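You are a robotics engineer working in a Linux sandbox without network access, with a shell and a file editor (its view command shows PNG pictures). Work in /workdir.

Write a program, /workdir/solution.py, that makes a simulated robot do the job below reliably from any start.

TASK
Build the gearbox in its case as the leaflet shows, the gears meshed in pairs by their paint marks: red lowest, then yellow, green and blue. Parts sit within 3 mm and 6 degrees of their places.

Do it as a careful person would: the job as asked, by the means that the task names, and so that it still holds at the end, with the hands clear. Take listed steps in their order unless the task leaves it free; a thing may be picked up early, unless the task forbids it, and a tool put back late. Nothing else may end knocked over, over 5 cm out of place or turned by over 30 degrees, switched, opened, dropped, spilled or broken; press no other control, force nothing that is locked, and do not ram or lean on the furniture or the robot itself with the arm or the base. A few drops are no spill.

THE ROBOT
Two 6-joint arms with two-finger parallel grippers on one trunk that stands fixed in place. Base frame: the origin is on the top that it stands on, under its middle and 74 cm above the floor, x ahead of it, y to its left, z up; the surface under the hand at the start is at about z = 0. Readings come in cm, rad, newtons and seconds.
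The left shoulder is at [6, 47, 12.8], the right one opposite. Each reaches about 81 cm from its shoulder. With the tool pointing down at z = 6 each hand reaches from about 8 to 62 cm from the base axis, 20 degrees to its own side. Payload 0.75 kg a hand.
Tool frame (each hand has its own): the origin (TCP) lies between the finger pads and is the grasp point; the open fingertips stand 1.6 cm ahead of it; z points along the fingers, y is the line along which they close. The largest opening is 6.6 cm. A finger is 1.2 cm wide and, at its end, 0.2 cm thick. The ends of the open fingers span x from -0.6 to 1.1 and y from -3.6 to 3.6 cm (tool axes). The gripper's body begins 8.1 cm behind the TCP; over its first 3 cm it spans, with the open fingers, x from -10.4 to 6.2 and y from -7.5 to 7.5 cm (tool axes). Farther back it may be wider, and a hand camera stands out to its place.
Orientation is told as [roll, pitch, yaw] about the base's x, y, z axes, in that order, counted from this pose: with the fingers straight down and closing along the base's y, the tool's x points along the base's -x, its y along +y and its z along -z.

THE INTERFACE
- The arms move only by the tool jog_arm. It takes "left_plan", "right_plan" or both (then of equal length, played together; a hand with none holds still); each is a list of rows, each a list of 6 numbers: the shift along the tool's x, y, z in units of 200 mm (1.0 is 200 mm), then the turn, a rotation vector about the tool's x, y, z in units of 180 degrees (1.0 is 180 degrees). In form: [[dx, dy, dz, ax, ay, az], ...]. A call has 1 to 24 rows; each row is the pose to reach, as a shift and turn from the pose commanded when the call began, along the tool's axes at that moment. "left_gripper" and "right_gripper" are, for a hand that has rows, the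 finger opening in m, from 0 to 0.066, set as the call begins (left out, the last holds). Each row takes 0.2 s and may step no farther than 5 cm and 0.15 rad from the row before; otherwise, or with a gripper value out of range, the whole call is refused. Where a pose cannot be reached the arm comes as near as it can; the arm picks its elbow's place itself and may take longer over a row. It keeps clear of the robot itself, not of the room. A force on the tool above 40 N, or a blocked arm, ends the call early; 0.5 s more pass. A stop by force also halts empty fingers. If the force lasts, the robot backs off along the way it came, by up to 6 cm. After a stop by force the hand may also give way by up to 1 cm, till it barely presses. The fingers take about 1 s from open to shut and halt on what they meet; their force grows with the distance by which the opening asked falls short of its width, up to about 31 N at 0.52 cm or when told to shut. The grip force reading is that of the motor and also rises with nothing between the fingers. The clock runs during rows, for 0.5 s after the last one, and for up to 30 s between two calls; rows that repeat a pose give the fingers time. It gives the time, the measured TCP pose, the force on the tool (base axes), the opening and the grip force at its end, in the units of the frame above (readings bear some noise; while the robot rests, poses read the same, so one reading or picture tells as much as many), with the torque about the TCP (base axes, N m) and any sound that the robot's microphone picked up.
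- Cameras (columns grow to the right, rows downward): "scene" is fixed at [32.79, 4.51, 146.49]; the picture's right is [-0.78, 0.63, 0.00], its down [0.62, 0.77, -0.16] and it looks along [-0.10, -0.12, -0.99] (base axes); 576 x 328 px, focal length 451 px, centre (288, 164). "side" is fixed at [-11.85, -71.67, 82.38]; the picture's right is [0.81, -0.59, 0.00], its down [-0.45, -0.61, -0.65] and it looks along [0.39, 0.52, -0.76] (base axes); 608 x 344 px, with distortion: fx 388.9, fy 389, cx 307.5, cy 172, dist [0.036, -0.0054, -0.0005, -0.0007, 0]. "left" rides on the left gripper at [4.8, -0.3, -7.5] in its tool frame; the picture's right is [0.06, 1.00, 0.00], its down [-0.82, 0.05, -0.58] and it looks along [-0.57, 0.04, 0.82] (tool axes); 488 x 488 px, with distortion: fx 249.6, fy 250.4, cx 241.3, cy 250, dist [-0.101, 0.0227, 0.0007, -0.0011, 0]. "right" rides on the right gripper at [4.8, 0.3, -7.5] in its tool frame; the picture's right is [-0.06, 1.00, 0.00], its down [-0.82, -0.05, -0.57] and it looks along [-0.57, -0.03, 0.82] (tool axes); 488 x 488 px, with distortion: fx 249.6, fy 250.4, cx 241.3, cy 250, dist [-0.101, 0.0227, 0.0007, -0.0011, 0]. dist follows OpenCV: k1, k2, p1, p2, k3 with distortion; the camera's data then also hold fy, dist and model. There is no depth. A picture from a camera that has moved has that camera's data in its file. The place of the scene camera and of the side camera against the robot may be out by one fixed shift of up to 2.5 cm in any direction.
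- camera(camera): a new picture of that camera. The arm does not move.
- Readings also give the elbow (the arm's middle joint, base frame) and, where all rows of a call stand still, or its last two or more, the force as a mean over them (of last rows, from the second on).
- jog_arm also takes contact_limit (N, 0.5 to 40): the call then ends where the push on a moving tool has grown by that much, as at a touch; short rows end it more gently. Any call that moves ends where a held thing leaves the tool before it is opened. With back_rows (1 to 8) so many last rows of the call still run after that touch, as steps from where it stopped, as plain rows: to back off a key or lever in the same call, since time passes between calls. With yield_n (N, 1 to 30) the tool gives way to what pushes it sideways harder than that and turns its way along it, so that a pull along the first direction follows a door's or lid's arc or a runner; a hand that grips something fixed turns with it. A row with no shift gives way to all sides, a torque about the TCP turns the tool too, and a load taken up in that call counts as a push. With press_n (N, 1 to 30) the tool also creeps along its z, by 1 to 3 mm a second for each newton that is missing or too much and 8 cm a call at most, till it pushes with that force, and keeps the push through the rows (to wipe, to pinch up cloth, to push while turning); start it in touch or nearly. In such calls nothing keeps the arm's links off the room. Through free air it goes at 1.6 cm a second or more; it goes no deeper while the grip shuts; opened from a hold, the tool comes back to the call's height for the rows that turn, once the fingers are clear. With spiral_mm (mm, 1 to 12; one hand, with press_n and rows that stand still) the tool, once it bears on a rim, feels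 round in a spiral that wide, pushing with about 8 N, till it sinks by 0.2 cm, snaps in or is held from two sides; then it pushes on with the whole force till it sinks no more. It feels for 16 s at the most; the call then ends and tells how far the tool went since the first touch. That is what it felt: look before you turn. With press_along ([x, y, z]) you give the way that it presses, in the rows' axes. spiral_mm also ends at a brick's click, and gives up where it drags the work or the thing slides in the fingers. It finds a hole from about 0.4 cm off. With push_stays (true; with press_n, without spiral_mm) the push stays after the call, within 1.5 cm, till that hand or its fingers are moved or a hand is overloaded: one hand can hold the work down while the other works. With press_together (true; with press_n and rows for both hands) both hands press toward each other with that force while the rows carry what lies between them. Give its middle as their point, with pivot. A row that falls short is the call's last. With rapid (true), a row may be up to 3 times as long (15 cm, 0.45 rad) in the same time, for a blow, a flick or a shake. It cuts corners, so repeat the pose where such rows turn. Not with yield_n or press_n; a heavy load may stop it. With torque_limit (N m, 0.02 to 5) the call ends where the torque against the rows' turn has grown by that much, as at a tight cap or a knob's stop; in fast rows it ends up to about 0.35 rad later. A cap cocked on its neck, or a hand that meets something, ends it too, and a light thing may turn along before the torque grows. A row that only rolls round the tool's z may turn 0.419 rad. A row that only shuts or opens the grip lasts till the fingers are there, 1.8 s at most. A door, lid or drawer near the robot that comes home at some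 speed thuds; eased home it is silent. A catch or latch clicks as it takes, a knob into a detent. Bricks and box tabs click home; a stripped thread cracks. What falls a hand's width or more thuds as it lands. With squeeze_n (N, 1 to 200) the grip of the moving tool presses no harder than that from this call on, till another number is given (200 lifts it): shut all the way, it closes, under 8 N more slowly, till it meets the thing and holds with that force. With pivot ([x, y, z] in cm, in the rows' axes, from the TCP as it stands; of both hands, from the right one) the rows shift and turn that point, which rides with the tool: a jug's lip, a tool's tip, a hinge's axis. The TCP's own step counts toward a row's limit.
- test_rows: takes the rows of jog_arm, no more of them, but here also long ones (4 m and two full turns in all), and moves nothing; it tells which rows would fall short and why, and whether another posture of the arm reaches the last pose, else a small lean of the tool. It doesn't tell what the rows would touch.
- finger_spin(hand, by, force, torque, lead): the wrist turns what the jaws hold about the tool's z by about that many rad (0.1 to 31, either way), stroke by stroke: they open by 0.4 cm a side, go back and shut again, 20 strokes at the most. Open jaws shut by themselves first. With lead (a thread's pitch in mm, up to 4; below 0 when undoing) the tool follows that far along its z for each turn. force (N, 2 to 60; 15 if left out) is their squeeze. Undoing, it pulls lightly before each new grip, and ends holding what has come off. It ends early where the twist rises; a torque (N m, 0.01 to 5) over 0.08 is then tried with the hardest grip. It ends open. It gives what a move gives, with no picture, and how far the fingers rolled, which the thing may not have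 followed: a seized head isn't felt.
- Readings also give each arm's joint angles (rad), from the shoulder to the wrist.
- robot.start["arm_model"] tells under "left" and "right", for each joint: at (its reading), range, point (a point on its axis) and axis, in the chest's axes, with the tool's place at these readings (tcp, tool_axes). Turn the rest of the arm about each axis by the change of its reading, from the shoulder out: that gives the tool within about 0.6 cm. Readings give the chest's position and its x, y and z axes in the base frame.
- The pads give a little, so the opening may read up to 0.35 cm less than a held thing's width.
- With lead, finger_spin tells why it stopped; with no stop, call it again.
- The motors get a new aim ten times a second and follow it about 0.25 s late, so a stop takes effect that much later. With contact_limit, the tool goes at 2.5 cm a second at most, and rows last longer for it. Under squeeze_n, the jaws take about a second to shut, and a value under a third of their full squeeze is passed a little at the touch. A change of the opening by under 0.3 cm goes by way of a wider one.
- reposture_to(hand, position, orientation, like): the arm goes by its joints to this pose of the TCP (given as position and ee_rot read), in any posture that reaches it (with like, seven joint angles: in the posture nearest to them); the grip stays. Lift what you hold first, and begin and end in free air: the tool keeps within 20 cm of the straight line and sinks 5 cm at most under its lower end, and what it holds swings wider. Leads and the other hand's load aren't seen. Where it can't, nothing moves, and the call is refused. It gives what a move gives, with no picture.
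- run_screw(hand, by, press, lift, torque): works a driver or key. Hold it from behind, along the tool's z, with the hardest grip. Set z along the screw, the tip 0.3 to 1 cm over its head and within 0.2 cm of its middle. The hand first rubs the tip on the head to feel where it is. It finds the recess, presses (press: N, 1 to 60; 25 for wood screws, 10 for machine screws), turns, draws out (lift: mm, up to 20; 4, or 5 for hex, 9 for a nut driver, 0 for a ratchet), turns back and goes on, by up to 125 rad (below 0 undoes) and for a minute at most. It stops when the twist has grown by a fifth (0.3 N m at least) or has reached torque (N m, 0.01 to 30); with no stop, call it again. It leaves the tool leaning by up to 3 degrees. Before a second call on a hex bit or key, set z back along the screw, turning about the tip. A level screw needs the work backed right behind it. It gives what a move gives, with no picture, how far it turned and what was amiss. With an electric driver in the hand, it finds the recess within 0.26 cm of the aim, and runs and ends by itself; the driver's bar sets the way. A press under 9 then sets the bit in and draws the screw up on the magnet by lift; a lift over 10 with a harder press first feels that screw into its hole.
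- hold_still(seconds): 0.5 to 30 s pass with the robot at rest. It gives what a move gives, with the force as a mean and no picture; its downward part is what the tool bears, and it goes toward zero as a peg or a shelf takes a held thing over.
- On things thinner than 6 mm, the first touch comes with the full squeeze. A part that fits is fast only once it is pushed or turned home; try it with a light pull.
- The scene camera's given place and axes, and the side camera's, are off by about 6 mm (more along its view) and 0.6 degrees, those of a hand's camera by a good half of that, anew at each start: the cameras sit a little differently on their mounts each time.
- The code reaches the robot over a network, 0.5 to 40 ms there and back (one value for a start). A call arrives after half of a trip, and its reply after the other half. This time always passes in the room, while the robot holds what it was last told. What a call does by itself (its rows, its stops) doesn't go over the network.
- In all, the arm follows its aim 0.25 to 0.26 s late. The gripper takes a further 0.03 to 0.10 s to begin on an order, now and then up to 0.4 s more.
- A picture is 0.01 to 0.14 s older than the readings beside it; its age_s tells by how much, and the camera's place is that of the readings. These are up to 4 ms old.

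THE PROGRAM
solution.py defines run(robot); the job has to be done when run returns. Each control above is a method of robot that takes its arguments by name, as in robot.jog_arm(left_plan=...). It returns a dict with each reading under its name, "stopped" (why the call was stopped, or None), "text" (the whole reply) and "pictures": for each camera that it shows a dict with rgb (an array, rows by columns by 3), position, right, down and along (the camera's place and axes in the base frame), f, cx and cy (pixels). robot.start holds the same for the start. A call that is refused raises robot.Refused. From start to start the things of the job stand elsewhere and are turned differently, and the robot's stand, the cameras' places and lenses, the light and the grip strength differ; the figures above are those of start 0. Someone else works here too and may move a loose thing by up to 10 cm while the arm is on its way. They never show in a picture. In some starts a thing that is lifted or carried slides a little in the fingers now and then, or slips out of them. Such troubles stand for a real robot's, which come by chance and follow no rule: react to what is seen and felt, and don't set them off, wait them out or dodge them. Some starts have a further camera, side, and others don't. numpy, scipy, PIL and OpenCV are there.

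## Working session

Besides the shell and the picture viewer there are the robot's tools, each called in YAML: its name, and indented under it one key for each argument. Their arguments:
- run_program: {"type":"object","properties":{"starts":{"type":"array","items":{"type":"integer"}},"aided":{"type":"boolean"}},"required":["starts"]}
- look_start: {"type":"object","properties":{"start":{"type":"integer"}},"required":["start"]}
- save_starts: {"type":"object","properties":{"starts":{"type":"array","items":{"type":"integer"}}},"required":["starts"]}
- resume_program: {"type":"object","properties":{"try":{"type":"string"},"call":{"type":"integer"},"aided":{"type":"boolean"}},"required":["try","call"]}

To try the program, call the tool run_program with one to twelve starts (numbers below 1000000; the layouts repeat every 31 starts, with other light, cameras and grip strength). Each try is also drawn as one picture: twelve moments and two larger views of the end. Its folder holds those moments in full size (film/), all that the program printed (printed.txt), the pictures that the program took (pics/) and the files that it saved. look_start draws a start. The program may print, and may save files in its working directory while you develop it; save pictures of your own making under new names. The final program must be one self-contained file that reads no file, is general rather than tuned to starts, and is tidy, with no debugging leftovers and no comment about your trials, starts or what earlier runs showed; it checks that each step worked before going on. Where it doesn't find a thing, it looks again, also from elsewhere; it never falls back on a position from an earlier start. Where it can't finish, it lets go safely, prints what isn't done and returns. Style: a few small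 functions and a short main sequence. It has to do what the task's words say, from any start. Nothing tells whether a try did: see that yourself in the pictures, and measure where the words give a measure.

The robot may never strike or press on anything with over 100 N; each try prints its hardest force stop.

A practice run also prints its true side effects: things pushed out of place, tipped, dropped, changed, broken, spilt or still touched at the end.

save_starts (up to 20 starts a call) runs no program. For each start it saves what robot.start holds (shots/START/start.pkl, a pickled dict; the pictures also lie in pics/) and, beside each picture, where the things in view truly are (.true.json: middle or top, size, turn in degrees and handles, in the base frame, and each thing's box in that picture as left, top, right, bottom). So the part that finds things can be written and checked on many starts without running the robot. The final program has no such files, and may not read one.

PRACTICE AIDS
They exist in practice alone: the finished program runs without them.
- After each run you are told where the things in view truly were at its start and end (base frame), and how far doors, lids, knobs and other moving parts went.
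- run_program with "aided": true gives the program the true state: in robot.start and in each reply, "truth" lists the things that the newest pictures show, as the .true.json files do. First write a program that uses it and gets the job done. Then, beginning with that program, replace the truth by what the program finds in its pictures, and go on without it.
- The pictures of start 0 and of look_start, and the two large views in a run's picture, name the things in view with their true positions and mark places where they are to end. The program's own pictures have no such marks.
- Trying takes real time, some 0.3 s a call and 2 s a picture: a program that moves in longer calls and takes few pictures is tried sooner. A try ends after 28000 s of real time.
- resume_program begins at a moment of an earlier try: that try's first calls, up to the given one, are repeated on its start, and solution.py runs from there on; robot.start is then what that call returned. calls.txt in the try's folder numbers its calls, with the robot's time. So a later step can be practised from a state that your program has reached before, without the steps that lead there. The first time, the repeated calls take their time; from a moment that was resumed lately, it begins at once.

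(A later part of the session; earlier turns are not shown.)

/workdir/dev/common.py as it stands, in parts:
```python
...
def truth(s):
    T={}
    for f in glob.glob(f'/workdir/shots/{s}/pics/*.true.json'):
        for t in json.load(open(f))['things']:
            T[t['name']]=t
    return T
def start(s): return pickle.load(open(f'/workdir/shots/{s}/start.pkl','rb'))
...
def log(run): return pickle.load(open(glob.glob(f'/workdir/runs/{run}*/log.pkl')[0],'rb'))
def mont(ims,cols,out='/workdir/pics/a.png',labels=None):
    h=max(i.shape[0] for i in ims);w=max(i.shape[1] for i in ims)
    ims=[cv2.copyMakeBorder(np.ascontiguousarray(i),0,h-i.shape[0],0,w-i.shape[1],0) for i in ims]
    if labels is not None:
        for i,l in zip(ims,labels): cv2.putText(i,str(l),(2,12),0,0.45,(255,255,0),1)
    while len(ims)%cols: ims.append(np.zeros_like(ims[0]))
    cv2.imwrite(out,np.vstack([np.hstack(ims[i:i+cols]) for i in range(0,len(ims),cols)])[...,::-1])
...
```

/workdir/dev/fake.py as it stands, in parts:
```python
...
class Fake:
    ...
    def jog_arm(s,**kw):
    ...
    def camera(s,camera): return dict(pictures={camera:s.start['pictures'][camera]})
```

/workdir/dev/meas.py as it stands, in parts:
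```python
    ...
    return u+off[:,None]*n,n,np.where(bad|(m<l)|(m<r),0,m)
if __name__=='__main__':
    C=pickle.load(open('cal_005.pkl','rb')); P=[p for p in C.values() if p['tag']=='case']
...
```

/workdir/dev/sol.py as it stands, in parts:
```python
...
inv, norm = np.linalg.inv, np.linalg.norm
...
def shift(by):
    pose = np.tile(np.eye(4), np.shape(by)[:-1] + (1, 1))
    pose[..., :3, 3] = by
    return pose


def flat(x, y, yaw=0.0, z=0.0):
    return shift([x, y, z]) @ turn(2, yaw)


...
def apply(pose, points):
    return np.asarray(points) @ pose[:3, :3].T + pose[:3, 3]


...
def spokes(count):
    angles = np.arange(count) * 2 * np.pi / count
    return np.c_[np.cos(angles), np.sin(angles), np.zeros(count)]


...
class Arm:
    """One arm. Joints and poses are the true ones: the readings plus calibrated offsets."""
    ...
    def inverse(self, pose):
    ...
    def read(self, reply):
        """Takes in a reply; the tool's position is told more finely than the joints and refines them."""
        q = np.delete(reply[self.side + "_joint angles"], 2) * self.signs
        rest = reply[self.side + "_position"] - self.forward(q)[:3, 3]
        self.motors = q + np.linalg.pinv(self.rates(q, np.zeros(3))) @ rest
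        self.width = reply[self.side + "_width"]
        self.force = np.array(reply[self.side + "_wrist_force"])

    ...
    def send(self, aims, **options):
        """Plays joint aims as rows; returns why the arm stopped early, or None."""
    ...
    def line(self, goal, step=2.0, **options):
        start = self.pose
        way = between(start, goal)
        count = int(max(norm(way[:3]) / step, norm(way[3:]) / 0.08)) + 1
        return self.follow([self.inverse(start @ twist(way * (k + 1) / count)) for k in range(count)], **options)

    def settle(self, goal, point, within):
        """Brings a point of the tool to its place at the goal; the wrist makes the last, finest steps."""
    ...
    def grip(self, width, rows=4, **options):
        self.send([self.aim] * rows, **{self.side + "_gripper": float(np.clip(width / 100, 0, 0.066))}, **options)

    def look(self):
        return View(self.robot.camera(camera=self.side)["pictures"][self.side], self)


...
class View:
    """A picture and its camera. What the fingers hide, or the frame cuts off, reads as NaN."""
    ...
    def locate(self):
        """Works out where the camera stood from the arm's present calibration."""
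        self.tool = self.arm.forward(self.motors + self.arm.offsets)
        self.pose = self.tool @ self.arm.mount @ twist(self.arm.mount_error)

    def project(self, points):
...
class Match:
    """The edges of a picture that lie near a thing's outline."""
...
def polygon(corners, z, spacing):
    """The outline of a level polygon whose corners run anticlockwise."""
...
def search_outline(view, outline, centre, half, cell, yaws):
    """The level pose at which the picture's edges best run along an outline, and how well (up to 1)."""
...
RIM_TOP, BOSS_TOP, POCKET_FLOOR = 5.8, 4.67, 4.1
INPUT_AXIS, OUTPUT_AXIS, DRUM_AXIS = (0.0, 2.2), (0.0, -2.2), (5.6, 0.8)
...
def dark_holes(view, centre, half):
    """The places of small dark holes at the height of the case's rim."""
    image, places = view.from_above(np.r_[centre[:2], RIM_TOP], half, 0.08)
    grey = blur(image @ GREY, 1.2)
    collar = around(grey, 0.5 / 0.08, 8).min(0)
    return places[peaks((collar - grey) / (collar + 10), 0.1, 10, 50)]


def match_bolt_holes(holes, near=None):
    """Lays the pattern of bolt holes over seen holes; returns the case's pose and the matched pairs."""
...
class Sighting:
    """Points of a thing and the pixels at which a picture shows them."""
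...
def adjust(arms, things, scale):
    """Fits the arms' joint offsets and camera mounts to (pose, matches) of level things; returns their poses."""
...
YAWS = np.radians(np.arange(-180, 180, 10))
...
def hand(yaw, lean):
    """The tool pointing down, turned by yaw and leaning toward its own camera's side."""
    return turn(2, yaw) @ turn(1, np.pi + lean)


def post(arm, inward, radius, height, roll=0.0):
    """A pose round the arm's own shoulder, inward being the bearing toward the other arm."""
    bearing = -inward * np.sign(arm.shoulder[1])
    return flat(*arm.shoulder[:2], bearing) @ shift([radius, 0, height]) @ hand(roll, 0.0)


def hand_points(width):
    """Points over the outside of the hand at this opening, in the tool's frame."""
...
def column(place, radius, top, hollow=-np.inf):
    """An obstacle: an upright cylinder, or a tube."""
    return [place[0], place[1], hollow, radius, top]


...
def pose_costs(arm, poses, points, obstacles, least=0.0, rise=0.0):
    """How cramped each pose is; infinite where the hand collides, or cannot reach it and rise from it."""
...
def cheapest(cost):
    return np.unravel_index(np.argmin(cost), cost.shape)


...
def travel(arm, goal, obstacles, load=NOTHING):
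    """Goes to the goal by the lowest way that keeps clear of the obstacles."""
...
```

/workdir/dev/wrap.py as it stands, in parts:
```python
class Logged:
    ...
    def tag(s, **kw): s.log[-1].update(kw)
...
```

```bash
cd /workdir; cat dev/src/60_plan.py dev/x_survey.py dev/build.sh dev/wrap.py dev/common.py dev/fake.py
```

```text
# ---------------------------------------------------------------- planning

YAWS = np.radians(np.arange(-180, 180, 10))
LEANS = np.arange(-5, 6) * 0.15
NOTHING = np.zeros((0, 3))


def hand(yaw, lean):
    """The tool pointing down, turned by yaw and leaning toward its own camera's side."""
    return turn(2, yaw) @ turn(1, np.pi + lean)


def post(arm, inward, radius, height, roll=0.0):
    """A pose round the arm's own shoulder, inward being the bearing toward the other arm."""
    bearing = -inward * np.sign(arm.shoulder[1])
    return flat(*arm.shoulder[:2], bearing) @ shift([radius, 0, height]) @ hand(roll, 0.0)


def hand_points(width):
    """Points over the outside of the hand at this opening, in the tool's frame."""
    points = []
    for back in (0, 0.6, 1.4, 2.4, 3.6, 5.0, 7.0):
        half, thick = min(0.5 + 0.5 * back, 3.0), min(0.2 + 0.56 * back, 3.0)
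        points += [(max(0.25 - 0.05 * back, 0) + x * half, side * (width / 2 + y * thick), 1.6 - back)
                   for x in (-1, 0, 1) for y in (0.1, 1) for side in (1, -1)]
    for xs, ys, zs in (((-3.4, -1.4, 0.6, 2.6), np.linspace(-7.7, 7.7, 9), [-8.0]), ((3.9, 6.3), (-1.3, 1.3), [-6.9]),
                       ((-10.6, -8.3, -6), (-2.3, 0, 2.3), [-9.4]), ((-3.6, 0, 3.6), (-3, 0, 3), (-14, -18, -23))):
        points += itertools.product(xs, ys, zs)
    return np.array(points)


def column(place, radius, top, hollow=-np.inf):
    """An obstacle: an upright cylinder, or a tube."""
    return [place[0], place[1], hollow, radius, top]


def gaps(poses, points, obstacles):
    """For each pose, how far the nearest of the tool's points is from each obstacle and from the table."""
    x, y, z = np.moveaxis(poses[..., :3, :3] @ points.T + poses[..., :3, 3:], -2, 0).astype(np.float32)
    result = [z.min(-1)]
    for ox, oy, hollow, radius, top in np.float32(obstacles):
        away = np.sqrt((x - ox) ** 2 + (y - oy) ** 2)
        result.append(np.maximum(np.maximum(hollow - away, away - radius), z - top).min(-1))
    return np.stack(result, -1)


def pose_costs(arm, poses, points, obstacles, least=0.0, rise=0.0):
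    """How cramped each pose is; infinite where the hand collides, or cannot reach it and rise from it."""
    slack = np.minimum(arm.slack(poses), arm.slack(shift(rise * Z) @ poses))
    cost = np.full(slack.shape, np.inf)
    room = gaps(poses[slack > 0], points, obstacles) - least
    cost[slack > 0] = np.where(room.min(-1) > 0, np.exp(-2 * np.abs(room[:, 1:])).sum(-1), np.inf)
    return cost + 0.5 * np.exp(-8 * np.abs(slack))


def cheapest(cost):
    return np.unravel_index(np.argmin(cost), cost.shape)


def joint_path(arm, stations, step):
    """Rows along straight joint moves through the stations."""
    path = []
    for a, b in zip(stations, stations[1:]):
        poses = arm.forward(np.linspace(a, b, 11))
        moves = between(poses[:-1], poses[1:])
        count = int(10 * max(norm(moves[:, :3], axis=1).max() / step, norm(moves[:, 3:], axis=1).max() / 0.11)) + 1
        path += list(np.linspace(a, b, count + 1)[1:]) + [b]


def raised(arm, pose, by):
    """The joints for a pose that much higher, drawn in toward the shoulder as far as the reach demands."""
    inward = (arm.shoulder - pose[:3, 3]) * [1, 1, 0]
    poses = shift(by * Z + np.linspace(0, 0.4, 21)[:, None] * inward) @ pose
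    slack = arm.slack(poses)
    return arm.inverse(poses[np.argmax(np.minimum(slack, -0.04))])


def travel(arm, goal, obstacles, load=NOTHING):
    """Goes to the goal by the lowest way that keeps clear of the obstacles."""
    points = np.vstack([hand_points(arm.width), load])
    ends = np.array([arm.pose, goal])
    needed = np.minimum(gaps(ends, points, obstacles).min(0) - 0.15, 1.5)
    best = (-np.inf, None)
    for up, down in sorted(itertools.product((0, 3, 6, 10, 15, 21), repeat=2), key=sum):
        stations = [arm.joints] + [raised(arm, end, by) for end, by in zip(ends, (up, down)) if by] + [arm.inverse(goal)]
        path = joint_path(arm, stations, 2.5 if len(load) else 3.3)
        spare = np.min(gaps(arm.forward(np.vstack([path, (path[1:] + path[:-1]) / 2])), points, obstacles) - needed)
        best = max(best, (spare, path), key=lambda option: option[0])
        if spare >= 0:
            break
    if best[0] < -0.7:
        raise Trouble("there is no clear way for the arm")
    stopped = arm.follow(best[1])
    if stopped:
        raise Trouble(f"the arm was stopped on its way ({stopped})")


def viewpoint(arm, target, distance, obstacles, yaw=None, spread=0.0):
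    """A clear pose from which the hand's camera looks down on the target, about that far off and at that yaw."""
    yaw = heading(target - arm.shoulder) if yaw is None else yaw
    yaws, leans, rays, extras = np.meshgrid(yaw + np.arange(-5, 6) * 0.3, np.arange(-3, 4) * 0.2,
                                            (0.15, 0.3, 0.5), (0, 3, 7, 12, 20), indexing="ij")
    sight = np.stack([-np.sin(rays), 0 * rays, np.cos(rays)], -1)
    poses = shift(target) @ hand(yaws, leans) @ shift(-arm.mount[:3, 3] - (distance + extras)[..., None] * sight)
    cost = 2 * (rays - leans) ** 2 + 0.7 * np.abs(yaws - yaw) + 0.08 * extras + spread * rays + 0.7 * np.abs(leans)
    cost[arm.slack(poses) < 0.02] = np.inf
    for batch in np.array_split(np.argsort(cost, axis=None), 20):
        options = poses.reshape(-1, 4, 4)[batch]
        total = cost.flat[batch] + pose_costs(arm, options, hand_points(6.6), obstacles, least=1.5)
        if np.isfinite(total.min()):
            return options[total.argmin()]
    raise Trouble("there is no place to look from")


def fixtures(arms):
    return [column([0, 0], 6, 100)] + [column(arm.shoulder, r, top) for arm in arms for r, top in ((11.5, 1.5), (8.5, 19))]

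def park(arm, obstacles):
    travel(arm, post(arm, 0.1, 26, 24), obstacles)

def case_matches(views, case, reach):
    return [Match(view, case, np.vstack([RIM_OUTLINE, BOSS_OUTLINE]), reach, GREY, 8) for view in views]

def calibrate(robot, arms, obstacles):
    scene = View(robot.camera(camera="scene")["pictures"]["scene"])
    rough = search_outline(scene, polygon(RIM, RIM_TOP, 0.3), [35, 0], 40, 0.3, np.arange(-np.pi, np.pi, 0.08))[1]
    case, sightings = None, []
    for arm in sorted(arms, key=lambda arm: norm(arm.shoulder - rough[:3, 3])):
        for roll, distance in ((0, 27), (0.9, 20), (1.8, 24), (2.7, 19), (0.2, 17), (-0.9, 24), (-1.8, 19), (-2.7, 22)):
            middle = apply(rough if case is None else case, [1, 0, RIM_TOP])
            travel(arm, viewpoint(arm, middle, distance, obstacles, heading(middle - arm.shoulder) + roll, spread=2), obstacles)
            view = arm.look(); robot.tag(tag='case')
            pose, points, holes = match_bolt_holes(dark_holes(view, middle, 18), case)
            print(arm.side, roll, arm.joints, len(points))
            if len(points) >= (7 if case is None else 5):
                sightings.append(Sighting(view, points, view.project(holes)))
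                case, = adjust(arms, [(pose if case is None else case, sightings)], 5)
        park(arm, obstacles)
    for reach in (3, 1.5):
        matches = case_matches([s.view for s in sightings], case, reach)
        case, = adjust(arms, [(case, matches)], 0.4)
        print(case[:2, 3], heading(case[:, 0]), [round(float(np.median(np.abs(m.misfit(case)))), 2) for m in matches])
    for arm in arms: print(np.degrees(arm.offsets), arm.mount_error[:3], np.degrees(arm.mount_error[3:]))
    return case, matches

def run(robot):
    arms = [Arm(robot, s) for s in ('left', 'right')]
    obstacles = fixtures(arms) + [column([0, 0], 200, 14.5)]
    for arm in arms: park(arm, obstacles)
    case, matches = calibrate(robot, arms, obstacles)
    for arm in arms:
        for p in [(-0.4, 26, 28, 0), (0.3, 24, 28, 0.8), (0.9, 24, 28, -0.8), (1.5, 24, 28, 0), (1.25, 44, 25, 0), (0.85, 47, 25, 0), (0.45, 47, 25, 0), (0.05, 47, 25, 0)]:
            travel(arm, post(arm, *p), obstacles); arm.look(); robot.tag(tag='survey')
        park(arm, obstacles)
    for arm in arms:
        for p in [(0.8, 52, 19, 0.3), (0.5, 30, 19, 0)]:
            goal = post(arm, *p); travel(arm, shift(2 * Z) @ goal, obstacles); arm.line(goal); n = robot.n
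            e0 = (arm.pose - goal)[:3, 3]
            arm.settle(goal, [0, 0, 1.5], 0.03); e1 = apply(arm.pose, [0, 0, 1.5]) - apply(goal, [0, 0, 1.5]); n = robot.n - n
            g = shift(-0.5 * Z) @ arm.pose; arm.line(g, step=0.2); e2 = (arm.pose - g)[:3, 3]
            g = shift(-2 * Z) @ arm.pose; arm.line(g, step=0.4); e3 = (arm.pose - g)[:3, 3]
            print('settle', arm.side, n, e0, e1, e2, e3, arm.sag * 1000)
        park(arm, obstacles)
#!/bin/bash
# build.sh [experiment.py]: library (+ experiment) + logging wrapper -> solution.py; library alone -> dev/sol.py
cd /workdir/dev; cat src/*.py > sol.py; cat sol.py $@ wrap.py > ../solution.py; python3 -c "import ast;ast.parse(open('/workdir/solution.py').read())"


class Logged:
    def __init__(s, robot):
        s.robot, s.start, s.Refused, s.log, s.n = robot, robot.start, robot.Refused, [dict(call='start', r=robot.start)], 0
    def __getattr__(s, name):
        def call(**kw):
            r = getattr(s.robot, name)(**kw); s.n += 1
            s.log.append(dict(call=name, kw=kw, r=r)); s.last = r
            return r
        return call
    def tag(s, **kw): s.log[-1].update(kw)
    def truth(s, name):
        for l in s.log[::-1]:
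            for t in l['r'].get('truth', []):
                if t['name'] == name: return t
_run = run
def run(robot):
    import pickle
    global ROBOT
    np.set_printoptions(precision=2, suppress=True, linewidth=200)
    ROBOT = Logged(robot)
    import contextlib
    try:
        with open('out.txt', 'w') as f, contextlib.redirect_stdout(f): _run(ROBOT)
    finally: pickle.dump(ROBOT.log, open('log.pkl', 'wb'))
import json,glob,pickle,numpy as np
def truth(s):
    T={}
    for f in glob.glob(f'/workdir/shots/{s}/pics/*.true.json'):
        for t in json.load(open(f))['things']:
            T[t['name']]=t
    return T
def start(s): return pickle.load(open(f'/workdir/shots/{s}/start.pkl','rb'))
import cv2
np.set_printoptions(precision=3,suppress=True,linewidth=200)
def proj(p,X):
    d=np.asarray(X,float)-p['position']; z=d@p['along']; x=(d@p['right'])/z; y=(d@p['down'])/z
    k=p.get('dist',np.zeros(5)); r=x*x+y*y; g=1+k[0]*r+k[1]*r*r
    x,y=x*g+2*k[2]*x*y+k[3]*(r+2*x*x),y*g+k[2]*(r+2*y*y)+2*k[3]*x*y
    return np.stack([p['cx']+p['f']*x,p['cy']+p.get('fy',p['f'])*y],-1)
def log(run): return pickle.load(open(glob.glob(f'/workdir/runs/{run}*/log.pkl')[0],'rb'))
def mont(ims,cols,out='/workdir/pics/a.png',labels=None):
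    h=max(i.shape[0] for i in ims);w=max(i.shape[1] for i in ims)
    ims=[cv2.copyMakeBorder(np.ascontiguousarray(i),0,h-i.shape[0],0,w-i.shape[1],0) for i in ims]
    if labels is not None:
        for i,l in zip(ims,labels): cv2.putText(i,str(l),(2,12),0,0.45,(255,255,0),1)
    while len(ims)%cols: ims.append(np.zeros_like(ims[0]))
    cv2.imwrite(out,np.vstack([np.hstack(ims[i:i+cols]) for i in range(0,len(ims),cols)])[...,::-1])
def crop(im,u,half,sc):
    M=np.array([[sc,0,-(u[0]-half)*sc],[0,sc,-(u[1]-half)*sc]],float)
    return cv2.warpAffine(im,M,(int(2*half*sc),)*2,flags=cv2.INTER_CUBIC)
"""Dry run: an ideal arm that replays a start's pictures, to catch code errors before a try."""
from common import *; import kin
from scipy.spatial.transform import Rotation as Rot
class Fake:
    class Refused(Exception): pass
    def __init__(s,n):
        s.start=start(n); s.start['truth']=list(truth(n).values()); s.r=dict(s.start); s.t=0
        s.T={k:kin.pose(s.r[k+'_position'],kin.rpy(*s.r[k+'_ee_rot'])) for k in ('left','right')}
    def jog_arm(s,**kw):
        for k in s.T:
            if k+'_plan' in kw:
                rows=np.array(kw[k+'_plan'])*[20,20,20,np.pi,np.pi,np.pi]; Ts=[np.eye(4)]+[kin.pose(r[:3],Rot.from_rotvec(r[3:]).as_matrix()) for r in rows]
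                for a,b in zip(Ts,Ts[1:]):
                    D=np.linalg.inv(a)@b
                    if np.linalg.norm(D[:3,3])>5 or Rot.from_matrix(D[:3,:3]).magnitude()>0.15: raise s.Refused('long row')
                T=s.T[k]=s.T[k]@Ts[-1]; q=kin.ik(T,k); s.t+=0.5+0.2*len(rows)
                s.r[k+'_position']=T[:3,3]; s.r[k+'_joint angles']=np.insert(q*([-1,1,1,-1,1,-1] if k=='left' else 1),2,0)
                if k+'_gripper' in kw: s.r[k+'_width']=kw[k+'_gripper']*100
        s.r['clock']=s.t
        return dict(s.r,pictures={})
    def camera(s,camera): return dict(pictures={camera:s.start['pictures'][camera]})
```

View /workdir/start0/pics/000_scene.png

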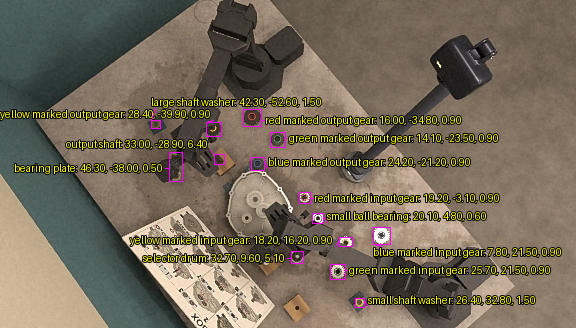

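View /workdir/start0/pics/000_side.png

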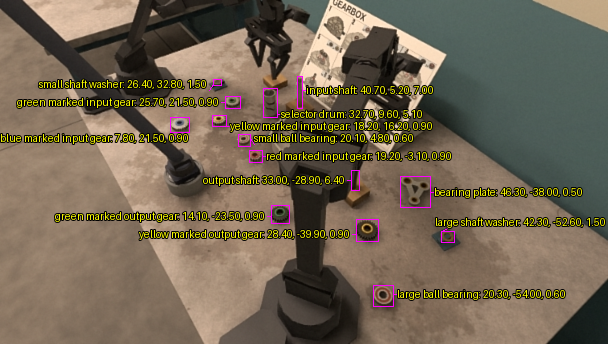

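```bash
cd /workdir; ls runs/007_start21 runs/007_start21/film; cat runs/007_start21/out.txt; cat runs/007_start21/printed.txt | head -40; python3 -c "
import sys; sys.path.insert(0,'dev')
from common import *
T=truth(21)
for k,v in T.items(): print(v)
"
```

```text
runs/007_start21:
calls.txt
film
film.png
log.pkl
out.txt
pics
printed.txt
solution.py

runs/007_start21/film:
00_0s.png
01_6s.png
02_25s.png
03_39s.png
04_51s.png
05_73s.png
06_89s.png
07_107s.png
08_121s.png
09_135s.png
10_162s.png
11_174s.png
left 0 [-1.12  0.26  1.19  0.02  1.51 -0.01] 8
left 0.9 [-1.09  0.64  0.77 -0.    1.73 -0.87] 6
left 1.8 [-0.94  0.54  0.85 -0.2   1.73 -1.67] 6
left 2.7 [-1.1   0.54  0.87  0.01  1.73 -2.7 ] 6
left 0.2 [-1.09  0.7   0.66 -0.01  1.78 -0.19] 6
left -0.9 [-1.    0.46  0.96 -0.16  1.61  0.99] 7
left -1.8 [-1.13  0.62  0.74 -0.    1.79  1.77] 6
left -2.7 [-1.13  0.56  0.85  0.    1.73  2.69] 6
right 0 [ 1.14  0.38  1.   -0.02  1.57  0.02] 7
right 0.9 [ 1.04  0.51  0.9   0.17  1.62 -0.98] 7
right 1.8 [ 1.29  0.62  0.71 -0.21  1.8  -1.69] 8
right 2.7 [ 1.15  0.58  0.82  0.01  1.74 -2.68] 6
right 0.2 [ 1.11  0.42  1.15  0.05  1.38 -0.23] 7
right -0.9 [ 1.23  0.46  0.96 -0.17  1.61  0.97] 7
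right -1.8 [1.11 0.62 0.73 0.01 1.79 1.77] 8
right -2.7 [ 1.12  0.57  0.82 -0.01  1.74  2.69] 6
[27.19  0.28] 0.006771848232594755 [0.17, 0.18, 0.19, 0.27, 0.15, 0.16, 0.19, 0.23, 0.19, 0.2, 0.18, 0.19, 0.22, 0.15, 0.15, 0.18]
[27.19  0.28] 0.00712397273602591 [0.17, 0.18, 0.19, 0.25, 0.16, 0.18, 0.19, 0.22, 0.19, 0.19, 0.19, 0.19, 0.22, 0.16, 0.15, 0.18]
[-1.14  0.25 -0.07  3.72 -0.05  0.19] [0.22 0.16 0.  ] [-0.47  0.3   0.12]
[-0.77 -0.26 -0.06  2.72 -0.79 -5.88] [-0.11 -0.27 -0.07] [ 0.21 -0.21 -0.14]
settle left 10 [ 0.07 -0.11 -0.34] [ 0.01 -0.05 -0.01] [ 0.    0.01 -0.18] [-0.06  0.06  0.04] [ -3.07 -15.96   7.92   2.6   -1.81   0.5 ]
settle left 8 [ 0.16 -0.18  0.04] [-0.02 -0.02  0.04] [0.08 0.05 0.01] [-0.07 -0.02 -0.06] [-1.72 -3.11  0.71  5.14  2.77 -4.26]
settle right 9 [ 0.04  0.07 -0.43] [0.02 0.01 0.05] [0.   0.15 0.07] [0.09 0.07 0.05] [ -2.34 -14.82  10.97   0.71  -5.92   3.74]
settle right 10 [-0.02 -0.12  0.03] [-0.04 -0.01 -0.13] [0.16 0.13 0.05] [-0.11 -0.13 -0.07] [  4.55   6.44  -9.65 -13.15   7.26   9.38]
{'name': 'small ball bearing', 'centre': [33.8, 46.4, 0.6], 'size': [3.5, 3.5, 1.1], 'yaw': 30.0, 'tilt': 0, 'foot_top_z': [0.0, 1.1], 'box': [441, 135, 474, 166]}
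{'name': 'input shaft', 'centre': [27.8, 27.7, 7.0], 'size': [1.5, 1.5, 13.2], 'yaw': -96.0, 'tilt': 0, 'foot_top_z': [0.4, 13.6], 'box': [336, 77, 421, 114]}
{'name': 'red marked input gear', 'centre': [25.6, 16.6, 0.9], 'size': [3.5, 3.5, 1.7], 'yaw': -63.0, 'tilt': 0, 'foot_top_z': [0.0, 1.7], 'box': [212, 32, 250, 75]}
{'name': 'yellow marked input gear', 'centre': [15.1, 18.2, 0.9], 'size': [4.1, 4.1, 1.7], 'yaw': -66.0, 'tilt': 0, 'foot_top_z': [0.0, 1.7]}
{'name': 'green marked input gear', 'centre': [19.8, 32.8, 0.9], 'size': [4.7, 4.7, 1.7], 'yaw': 91.0, 'tilt': 0, 'foot_top_z': [0.0, 1.7], 'box': [379, -3, 433, 28]}
{'name': 'blue marked input gear', 'centre': [4.9, 29.7, 0.9], 'size': [5.3, 5.3, 1.7], 'yaw': 146.0, 'tilt': 0, 'foot_top_z': [0.0, 1.7]}
{'name': 'small shaft washer', 'centre': [20.7, 40.0, 1.5], 'size': [2.7, 2.7, 0.2], 'yaw': -103.0, 'tilt': 0, 'foot_top_z': [1.4, 1.6], 'box': [462, -2, 492, 29]}
{'name': 'large ball bearing', 'centre': [19.8, -39.4, 0.6], 'size': [4.0, 4.0, 1.1], 'yaw': -9.0, 'tilt': 0, 'foot_top_z': [0.0, 1.1]}
{'name': 'output shaft', 'centre': [39.6, -15.6, 6.4], 'size': [1.7, 1.7, 12.0], 'yaw': -66.0, 'tilt': 0, 'foot_top_z': [0.4, 12.4]}
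{'name': 'red marked output gear', 'centre': [9.8, -29.4, 0.9], 'size': [5.9, 5.9, 1.7], 'yaw': -71.0, 'tilt': 0, 'foot_top_z': [0.0, 1.7]}
{'name': 'yellow marked output gear', 'centre': [19.6, -18.7, 0.9], 'size': [5.3, 5.3, 1.7], 'yaw': -77.0, 'tilt': 0, 'foot_top_z': [0.0, 1.7]}
{'name': 'green marked output gear', 'centre': [21.0, -29.4, 0.9], 'size': [4.7, 4.7, 1.7], 'yaw': 29.0, 'tilt': 0, 'foot_top_z': [0.0, 1.7]}
{'name': 'blue marked output gear', 'centre': [28.6, -20.8, 0.9], 'size': [4.1, 4.1, 1.7], 'yaw': -21.0, 'tilt': 0, 'foot_top_z': [0.0, 1.7]}
{'name': 'large shaft washer', 'centre': [28.6, -31.2, 1.5], 'size': [2.9, 2.9, 0.2], 'yaw': -87.0, 'tilt': 0, 'foot_top_z': [1.4, 1.6]}
{'name': 'selector drum', 'centre': [53.0, 27.9, 5.1], 'size': [3.8, 3.8, 10.2], 'yaw': 9.0, 'tilt': 0, 'foot_top_z': [0.0, 10.2], 'box': [288, 259, 327, 314]}
{'name': 'bearing plate', 'centre': [41.8, -34.7, 0.5], 'size': [7.7, 8.7, 0.9], 'yaw': -146.0, 'tilt': 0, 'foot_top_z': [0.0, 0.9]}
```

```bash
cd /workdir/dev; python3 -c "
from common import *
L=log('007_start21')
ims=[];lab=[]
for i,l in enumerate(L):
    if l.get('tag'):
        p=list(l['r']['pictures'].values())[0]; ims.append(p['rgb']); lab.append(f'{i} {l[\"tag\"]}')
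print(len(ims))
sel=[0,4,16,17,19,21,22,25,26,27,29,30]
mont([ims[i] for i in sel],4,labels=[lab[i] for i in sel])
print(L[3]['r']['text'])
"
```

```text
32
taken
```

View /workdir/pics/a.png

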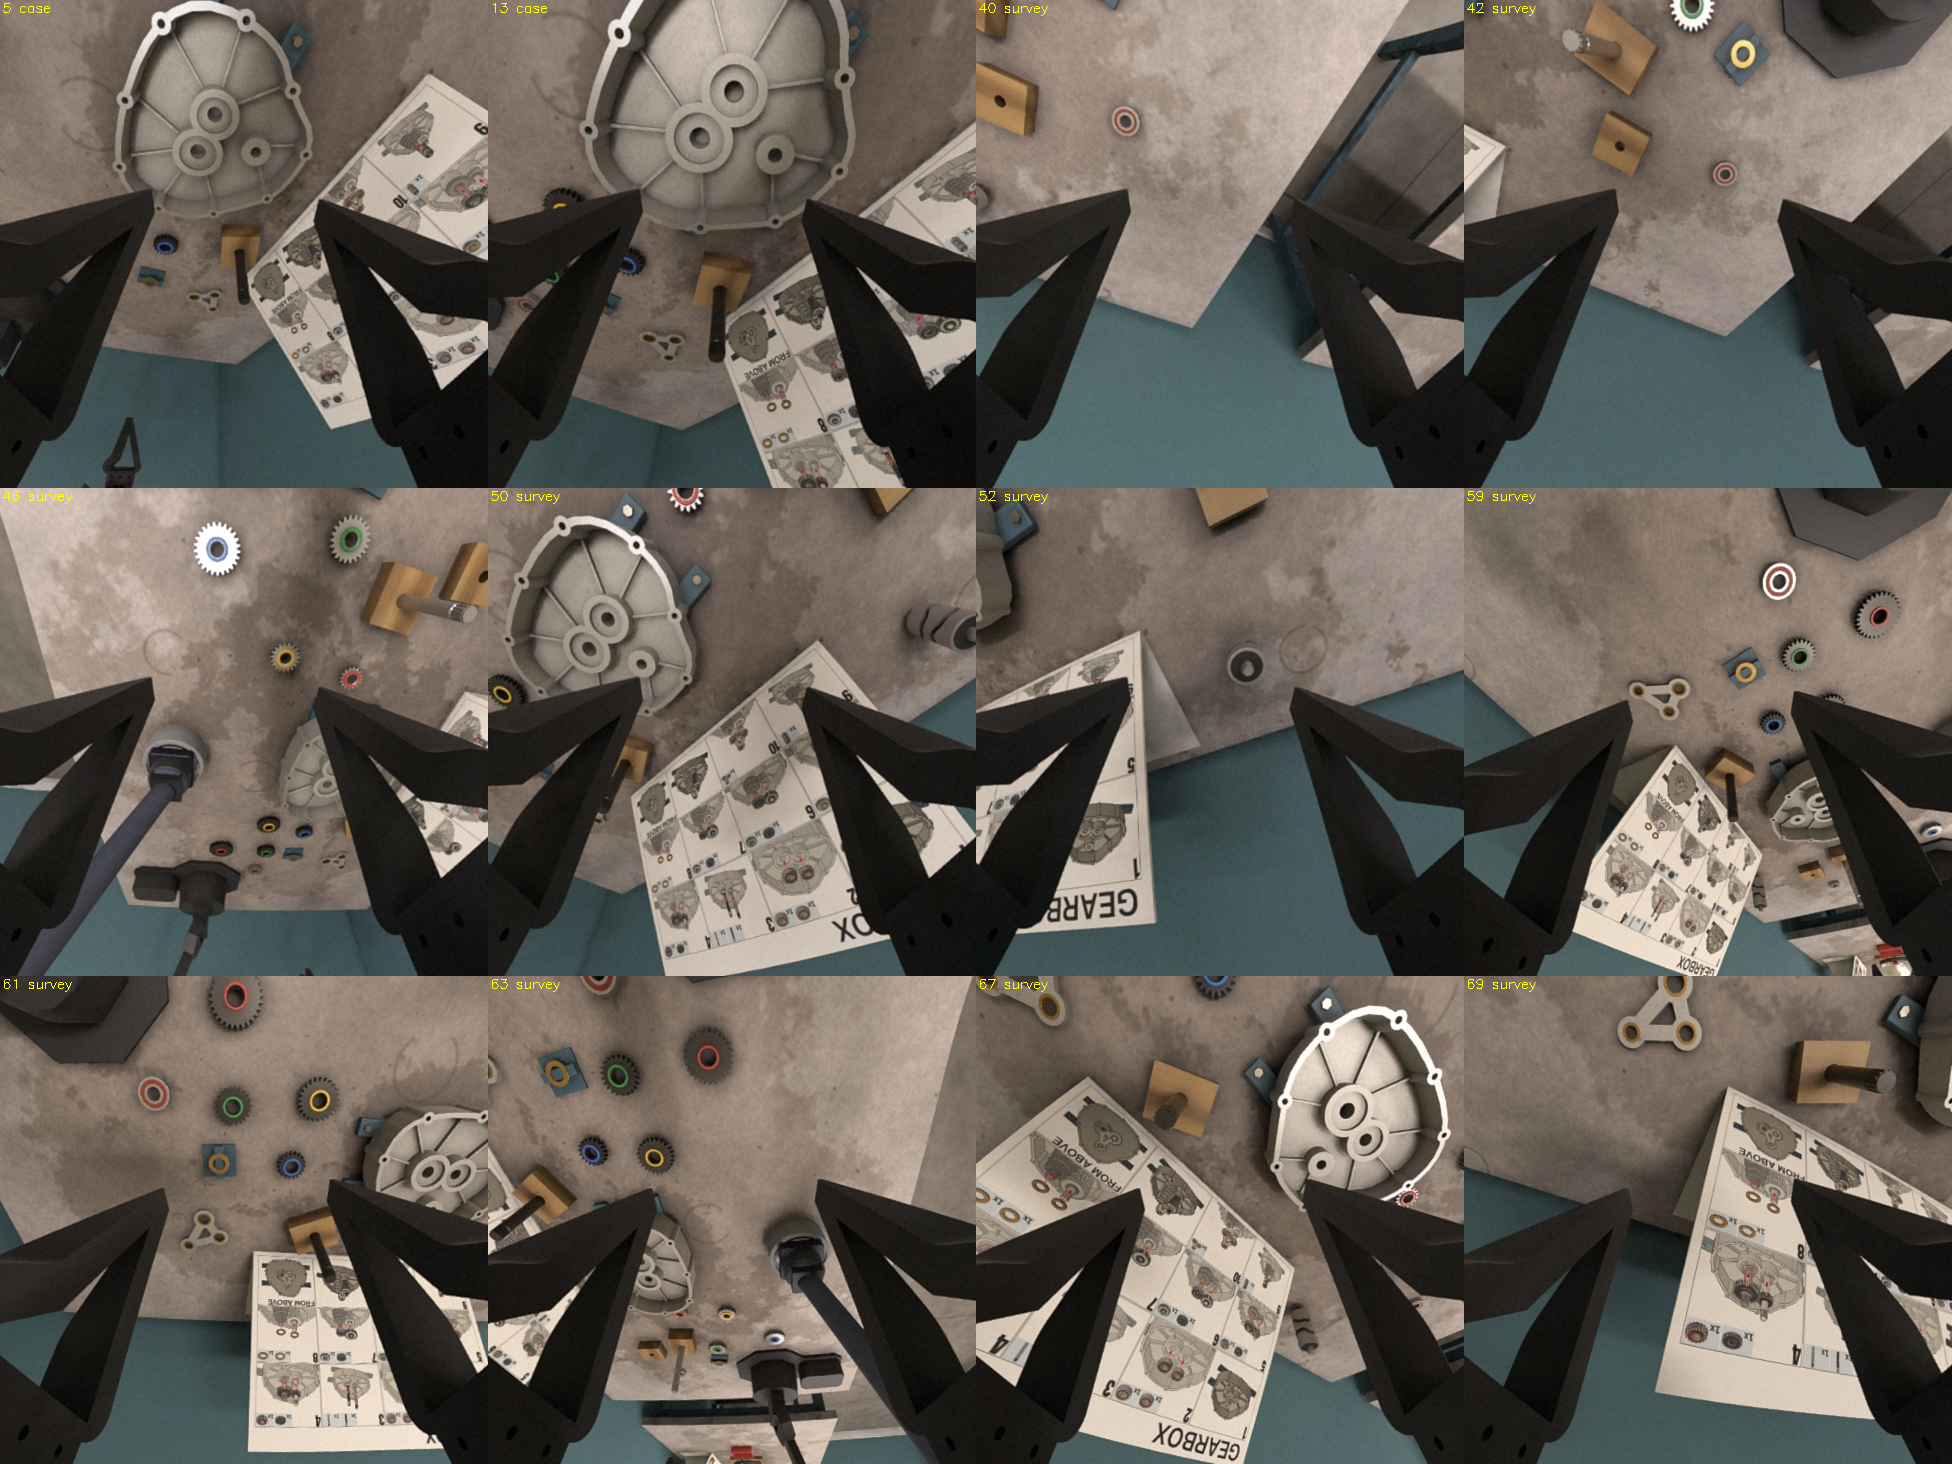

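```bash
cd /workdir/dev; cat > offcal.py <<'E'
"""Offline recomputation of the calibration from a run's logged case views."""
from common import *; import sol as S, sys
class R: pass
def load(run):
    L=log(run); r=R(); r.start=L[0]['r']; arms={s:S.Arm(r,s) for s in ('left','right')}; views=[]
    for i,l in enumerate(L):
        if l['call']=='jog_arm':
            for a in arms.values(): a.read(l['r'])
        if l['call']=='camera' and l['kw']['camera'] in arms:
            s=l['kw']['camera']; v=S.View(l['r']['pictures'][s],arms[s]); v.tag=l.get('tag'); v.i=i; v.raw=l['r']['pictures'][s]['rgb']; v.truth=l['r'].get('truth'); v.width=arms[s].width; views.append(v)
    return L,list(arms.values()),views
def cal(run):
    L,arms,views=load(run)
    scene=S.View([l for l in L if l['call']=='camera' and l['kw']['camera']=='scene'][0]['r']['pictures']['scene'])
    rough=S.search_outline(scene,S.polygon(S.RIM,S.RIM_TOP,0.3),[35,0],40,0.3,np.arange(-np.pi,np.pi,0.08))[1]
    case=None; si=[]
    for v in views:
        if v.tag!='case': continue
        v.locate(); m=S.apply(rough if case is None else case,[1,0,S.RIM_TOP])
        pose,pts,holes=S.match_bolt_holes(S.dark_holes(v,m,18),case)
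        if len(pts)>=(7 if case is None else 5):
            si.append(S.Sighting(v,pts,v.project(holes))); case,=S.adjust(arms,[(pose if case is None else case,si)],5)
    for reach in (3,1.5):
        ms=[S.Match(s.view,case,np.vstack([S.RIM_OUTLINE,S.BOSS_OUTLINE]),reach,S.GREY,8) for s in si]
        case,=S.adjust(arms,[(case,ms)],0.4)
    for v in views: v.locate()
    return L,arms,views,case,ms
if __name__=='__main__':
    out={}
    for n in (21,3,24,28):
        L,arms,views,case,ms=cal(f'007_start{n}')
        out[tuple(np.round(L[0]['r']['left_position'],1).tolist())]=dict(case=case.tolist(),arms=[(a.offsets.tolist(),a.mount_error.tolist()) for a in arms])
    open('x_cal.py','w').write('\nCAL = '+repr(out)+'\n')
E
./build.sh; time python3 offcal.py; head -c 600 x_cal.py; python3 -c "
from common import *
L=log('007_start21')
print(L[4]['r'].keys()); print(L[4]['r']['text']); print(len(L[4]['r'].get('truth',[])))
print(L[0]['r']['arm_model']['left'])
"
```

```text
CAL = {(31.4, 16.2, 23.2): {'case': [[0.9999714837034511, -0.007551938818521723, 0.0, 27.194414414730076], [0.0075519388185217124, 0.999971483703451, 0.0, 0.2833871631147933], [0.0, 0.0, 1.0, 0.0], [0.0, 0.0, 0.0, 1.0]], 'arms': [([-0.019717077437981668, 0.004368228252260615, -0.0010738231211582993, 0.06484160888294092, -0.0009466798532648694, 0.0031853112758051297], [0.21732673842435601, 0.15647015661640842, 0.0018894606833346724, -0.008202572868960574, 0.005330187273119211, 0.0022037037345142723]), ([-0.013534405670404388, -0.004570890280126193, -0.0010526253765581006, 0.04747457718922712, dict_keys(['stopped', 'text', 'clock', 'left_position', 'left_ee_rot', 'left_wrist_force', 'left_torque', 'left_width', 'left_finger_force', 'left_joint angles', 'left_elbow', 'right_position', 'right_ee_rot',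 'right_wrist_force', 'right_torque', 'right_width', 'right_finger_force', 'right_joint angles', 'right_elbow', "left joints allow a turn about the tool's z of", 'chest position', 'chest axes', 'truth', 'pictures'])
clock: 10.9
left_position: [26.53, 4.89, 24.48]
left_ee_rot: [0.014, -0.187, -1.113]
left_wrist_force: [-3.6, 9.0, -4.8]
left_torque: [-0.12, 0.06, 0.0]
left_width: 6.6
left_finger_force: 0.1
left_joint angles: [1.124, 0.258, 0.0, 1.185, -0.017, 1.511, 0.012]
left_elbow: [11.81, 34.89, 40.32]
right_position: [31.67, -44.61, 23.85]
right_ee_rot: [0.014, 0.002, 0.103]
right_wrist_force: [4.3, 1.1, 1.4]
right_torque: [0.01, 0.08, -0.1]
right_width: 6.6
right_finger_force: 0.1
right_joint angles: [0.082, -0.333, 0.0, 1.88, 0.014, 1.597, -0.021]
right_elbow: [1.81, -47.3, 43.1]
left joints allow a turn about the tool's z of: [2.967, -2.967]
chest position: [-0.01, 0.0, 12.81]
chest axes: [[1.0, 0.0, 0.0], [0.0, 1.0, 0.0], [0.0, 0.0, 1.0]]
16
{'at': [0.88122, 0.15097, 0.0, 1.36764, 0.00087, 1.64515, 0.87633], 'range': [[-3.05433, 3.05433], [-1.81514, 1.22173], [0.0, 0.0], [0.03491, 3.10669], [-3.05433, 3.05433], [-1.8326, 2.19911], [-3.05433, 3.05433]], 'point': [[6.0, 47.0, -4.8], [6.0, 47.0, 0.0], [6.0, 47.0, 0.0], [12.62, 38.98, 28.77], [25.32, 23.57, 29.81], [31.68, 15.86, 30.33], [31.52, 16.04, 19.86]], 'axis': [[0.0, 0.0, -1.0], [0.7715, 0.6362, 0.0], [0.0, 0.0, 0.0], [0.7715, 0.6362, 0.0], [-0.6354, 0.7705, -0.0521], [0.7715, 0.6362, -0.0009], [0.0149, -0.0166, 0.9998]], 'slides': [False, False, False, False, False, False, False], 'tcp': [31.39, 16.19, 10.36], 'tool_axes': [[-0.9999, 0.0041, 0.0142], [0.0043, 0.9999, 0.0166], [-0.0141, 0.0166, -0.9998]]}
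real	0m16.116s
user	0m18.396s
sys	0m0.524s
```

```bash
cd /workdir/dev; cat > x_base.py <<'E'

def fixtures(arms):
    return [column([0, 0], 6, 100)] + [column(arm.shoulder, r, top) for arm in arms for r, top in ((11.5, 1.5), (8.5, 19))]
def park(arm, obstacles):
    travel(arm, post(arm, 0.1, 26, 24), obstacles)
def setup(robot):
    arms = [Arm(robot, s) for s in ('left', 'right')]
    c = CAL[tuple(np.round(robot.start['left_position'], 1).tolist())]
    for a, (o, m) in zip(arms, c['arms']): a.offsets, a.mount_error = np.array(o), np.array(m)
    return arms, np.array(c['case'])
NAMES = ['small ball bearing', 'large ball bearing', 'input shaft', 'output shaft'] + [f'{c} marked {s} gear' for c in ('red', 'yellow', 'green', 'blue') for s in ('input', 'output')] + ['small shaft washer', 'large shaft washer', 'selector drum', 'bearing plate']
def true_obstacles(arms, case, skip=()):
    o = fixtures(arms) + [column(apply(case, [0.8, 0, 0]), 11.4, 5.8, 7.8)]
    for n in NAMES:
        t = ROBOT.truth(n)
        if t and n not in skip:
            o.append(column(t['centre'], max(t['size'][:2]) / 2, t['foot_top_z'][1]))
            if n.endswith('shaft') and t['foot_top_z'][0] < 1: o.append(column(t['centre'], 4.2, 3))
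    return o
def tell(what, name, arm, case=None):
    t = ROBOT.truth(name); c = np.array(t['centre']); r = ROBOT.last
    print(f'[{ROBOT.n}] {what:10s} {name}: true', c if case is None else apply(inv(case), c), 'tilt', t['tilt'], 'yaw', t['yaw'], 'z', t['foot_top_z'], 'in tool', apply(inv(arm.pose), c),
          'w', arm.width, 'F', arm.force, 'stopped', r.get('stopped'), [l for l in r['text'].split('\n') if not l.startswith(('left', 'right', 'chest'))])
PINCH = np.array([0.25, 0, 1.1])
E
cat > x1.py <<'E'

def run(robot):
    arms, case = setup(robot)
    for arm in arms: park(arm, fixtures(arms) + [column([0, 0], 200, 14.5)])
    robot.camera(camera='scene')
    # name, arm, axis, grip height over its foot, radius, foot z at entry, foot z at seat
    jobs = [('small ball bearing', 0, INPUT_AXIS, 1.1, 1.75, BOSS_TOP, POCKET_FLOOR), ('large ball bearing', 1, OUTPUT_AXIS, 1.1, 2.0, BOSS_TOP, POCKET_FLOOR),
            ('input shaft', 0, INPUT_AXIS, 10.7, 0.75, 5.2, 2), ('output shaft', 1, OUTPUT_AXIS, 9.5, 0.85, 5.2, 2)]
    for name, k, axis, gz, radius, entry, seat in jobs:
        arm = arms[k]; t = ROBOT.truth(name); obst = true_obstacles(arms, case, [name])
        grasps = shift(gz * Z) @ hand(YAWS, 0.0) @ shift(-PINCH)
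        P = flat(*t['centre'][:2], z=t['foot_top_z'][0]); opening = min(2 * radius + 1.4, 6.6)
        take = (P @ grasps)[cheapest(pose_costs(arm, P @ grasps, hand_points(opening), obst, rise=4))]
        Q = case @ flat(*axis, z=entry)
        j = cheapest(pose_costs(arm, Q @ grasps, hand_points(opening), obst, rise=4) + 0.1 * np.abs(arm.inverse(Q @ grasps)[:, 5])); put = (Q @ grasps)[j]
        arm.grip(opening)
        travel(arm, shift(5 * Z) @ take, obst); arm.look(); robot.tag(tag='before', part=name)
        arm.line(take, 1.0); arm.settle(take, PINCH, 0.1); tell('down', name, arm)
        arm.grip(0); tell('shut', name, arm)
        arm.line(shift(5 * Z) @ arm.pose, 1.0); arm.look(); robot.tag(tag='held', part=name); tell('lifted', name, arm)
        load = apply(inv(grasps[j]), radius * spokes(8))
        travel(arm, shift(2 * Z) @ put, obst, load)
        foot = inv(grasps[j])[:3, 3]
        arm.line(shift(0.4 * Z) @ put, 0.5); arm.settle(shift(0.4 * Z) @ put, foot, 0.05); arm.look(); robot.tag(tag='over', part=name); tell('over', name, arm, case)
        arm.send([arm.aim] * 6, press_n=12, spiral_mm=4); arm.look(); robot.tag(tag='in', part=name); robot.last = robot.log[-2]['r']; tell('pressed', name, arm, case)
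        print(robot.last['text'])
        r = robot.jog_arm(**{arm.side + '_plan': [[0] * 6] * 3, arm.side + '_gripper': opening / 100}); arm.read(r); tell('opened', name, arm, case)
        print('motors - aim', (arm.motors - arm.aim) * 1000, arm.sag * 1000)
        arm.aim = arm.motors + arm.sag
        arm.line(shift(5 * Z) @ arm.pose, 1.0); arm.look(); robot.tag(tag='after', part=name); tell('left', name, arm, case)
        park(arm, obst)
E
./build.sh x_cal.py x_base.py x1.py; mkdir -p /tmp/w; cd /tmp/w; PYTHONPATH=$PYTHONPATH:/workdir:/workdir/dev python3 -c "import fake,solution; solution.run(fake.Fake(21))" 2>&1 | tail -5; head -5 out.txt
```

```text
                                                                                          ~~~~^^^^^^^^^^^^^^^^^^^^^
  File "/workdir/solution.py", line 548, in tell
    'w', arm.width, 'F', arm.force, 'stopped', r.get('stopped'), [l for l in r['text'].split('\n') if not l.startswith(('left', 'right', 'chest'))])
                                                                             ~^^^^^^^^
KeyError: 'text'
[17] down       small ball bearing: true [33.8 46.4  0.6] tilt 0 yaw 30.0 z [0.0, 1.1] in tool [0.33 0.1  1.59] w 4.9 F [-0.3  0.3 -0.3] stopped None ['clock: 0.0']
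[18] shut       small ball bearing: true [33.8 46.4  0.6] tilt 0 yaw 30.0 z [0.0, 1.1] in tool [0.33 0.1  1.59] w 0.0 F [-0.3  0.3 -0.3] stopped None ['clock: 0.0']
```

```bash
cd /workdir/dev; sed -i "s/s.log.append(dict(call=name, kw=kw, r=r)); s.last = r/s.log.append(dict(call=name, kw=kw, r=r))\n            if name != 'camera': s.last = r/" wrap.py; ./build.sh x_cal.py x_base.py x1.py; cd /tmp/w; PYTHONPATH=$PYTHONPATH:/workdir:/workdir/dev python3 -c "import fake,solution; solution.run(fake.Fake(21))" 2>&1 | tail -5
```

```text
(no output)
```

run_program:
  starts: [21]
  aided: true

```text
start 21: the program ran to its end; ended at 212 s after 129 calls; force stops 1, the hardest at 46 N; side effects: none; picture: runs/008_start21/film.png
truly, at the start (base frame, cm): small ball bearing middle [33.8, 46.4, 0.6], turned 30.0 degrees; input shaft middle [27.8, 27.7, 7.0], turned -96.0 degrees; red marked input gear middle [25.6, 16.6, 0.9], turned -63.0 degrees; yellow marked input gear middle [15.1, 18.2, 0.9], turned -66.0 degrees; green marked input gear middle [19.8, 32.8, 0.9], turned 91.0 degrees; blue marked input gear middle [4.9, 29.7, 0.9], turned 146.0 degrees; small shaft washer middle [20.7, 40.0, 1.5], turned -103.0 degrees; large ball bearing middle [19.8, -39.4, 0.6], turned -9.0 degrees; output shaft middle [39.6, -15.6, 6.4], turned -66.0 degrees; red marked output gear middle [9.8, -29.4, 0.9], turned -71.0 degrees; yellow marked output gear middle [19.6, -18.7, 0.9], turned -77.0 degrees; green marked output gear middle [21.0, -29.4, 0.9], turned 29.0 degrees; blue marked output gear middle [28.6, -20.8, 0.9], turned -21.0 degrees; large shaft washer middle [28.6, -31.2, 1.5], turned -87.0 degrees; selector drum middle [53.0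, 27.9, 5.1], turned 9.0 degrees; bearing plate middle [41.8, -34.7, 0.5], turned -146.0 degrees
truly, at the end (base frame, cm): small ball bearing middle [27.0, 2.2, 4.7], turned -42.0 degrees; input shaft middle [22.4, 5.6, 6.4], turned 56.0 degrees; red marked input gear middle [25.6, 16.6, 0.9], turned -63.0 degrees; yellow marked input gear middle [15.1, 18.2, 0.9], turned -66.0 degrees; green marked input gear middle [19.8, 32.8, 0.9], turned 91.0 degrees; blue marked input gear middle [4.9, 29.7, 0.9], turned 146.0 degrees; small shaft washer middle [20.7, 40.0, 1.5], turned -103.0 degrees; large ball bearing middle [19.8, -39.4, 0.6], turned -9.0 degrees; output shaft middle [30.2, 1.0, 4.7], turned 175.0 degrees; red marked output gear middle [9.8, -29.4, 0.9], turned -71.0 degrees; yellow marked output gear middle [19.6, -18.7, 0.9], turned -77.0 degrees; green marked output gear middle [21.0, -29.4, 0.9], turned 29.0 degrees; blue marked output gear middle [28.6, -20.8, 0.9], turned -21.0 degrees; large shaft washer middle [28.6, -31.2, 1.5], turned -87.0 degrees; selector drum middle [53.0, 27.9, 5.1], turned 9.0 degrees; bearing plate middle [41.8, -34.7, 0.5], turned -146.0 degrees
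```

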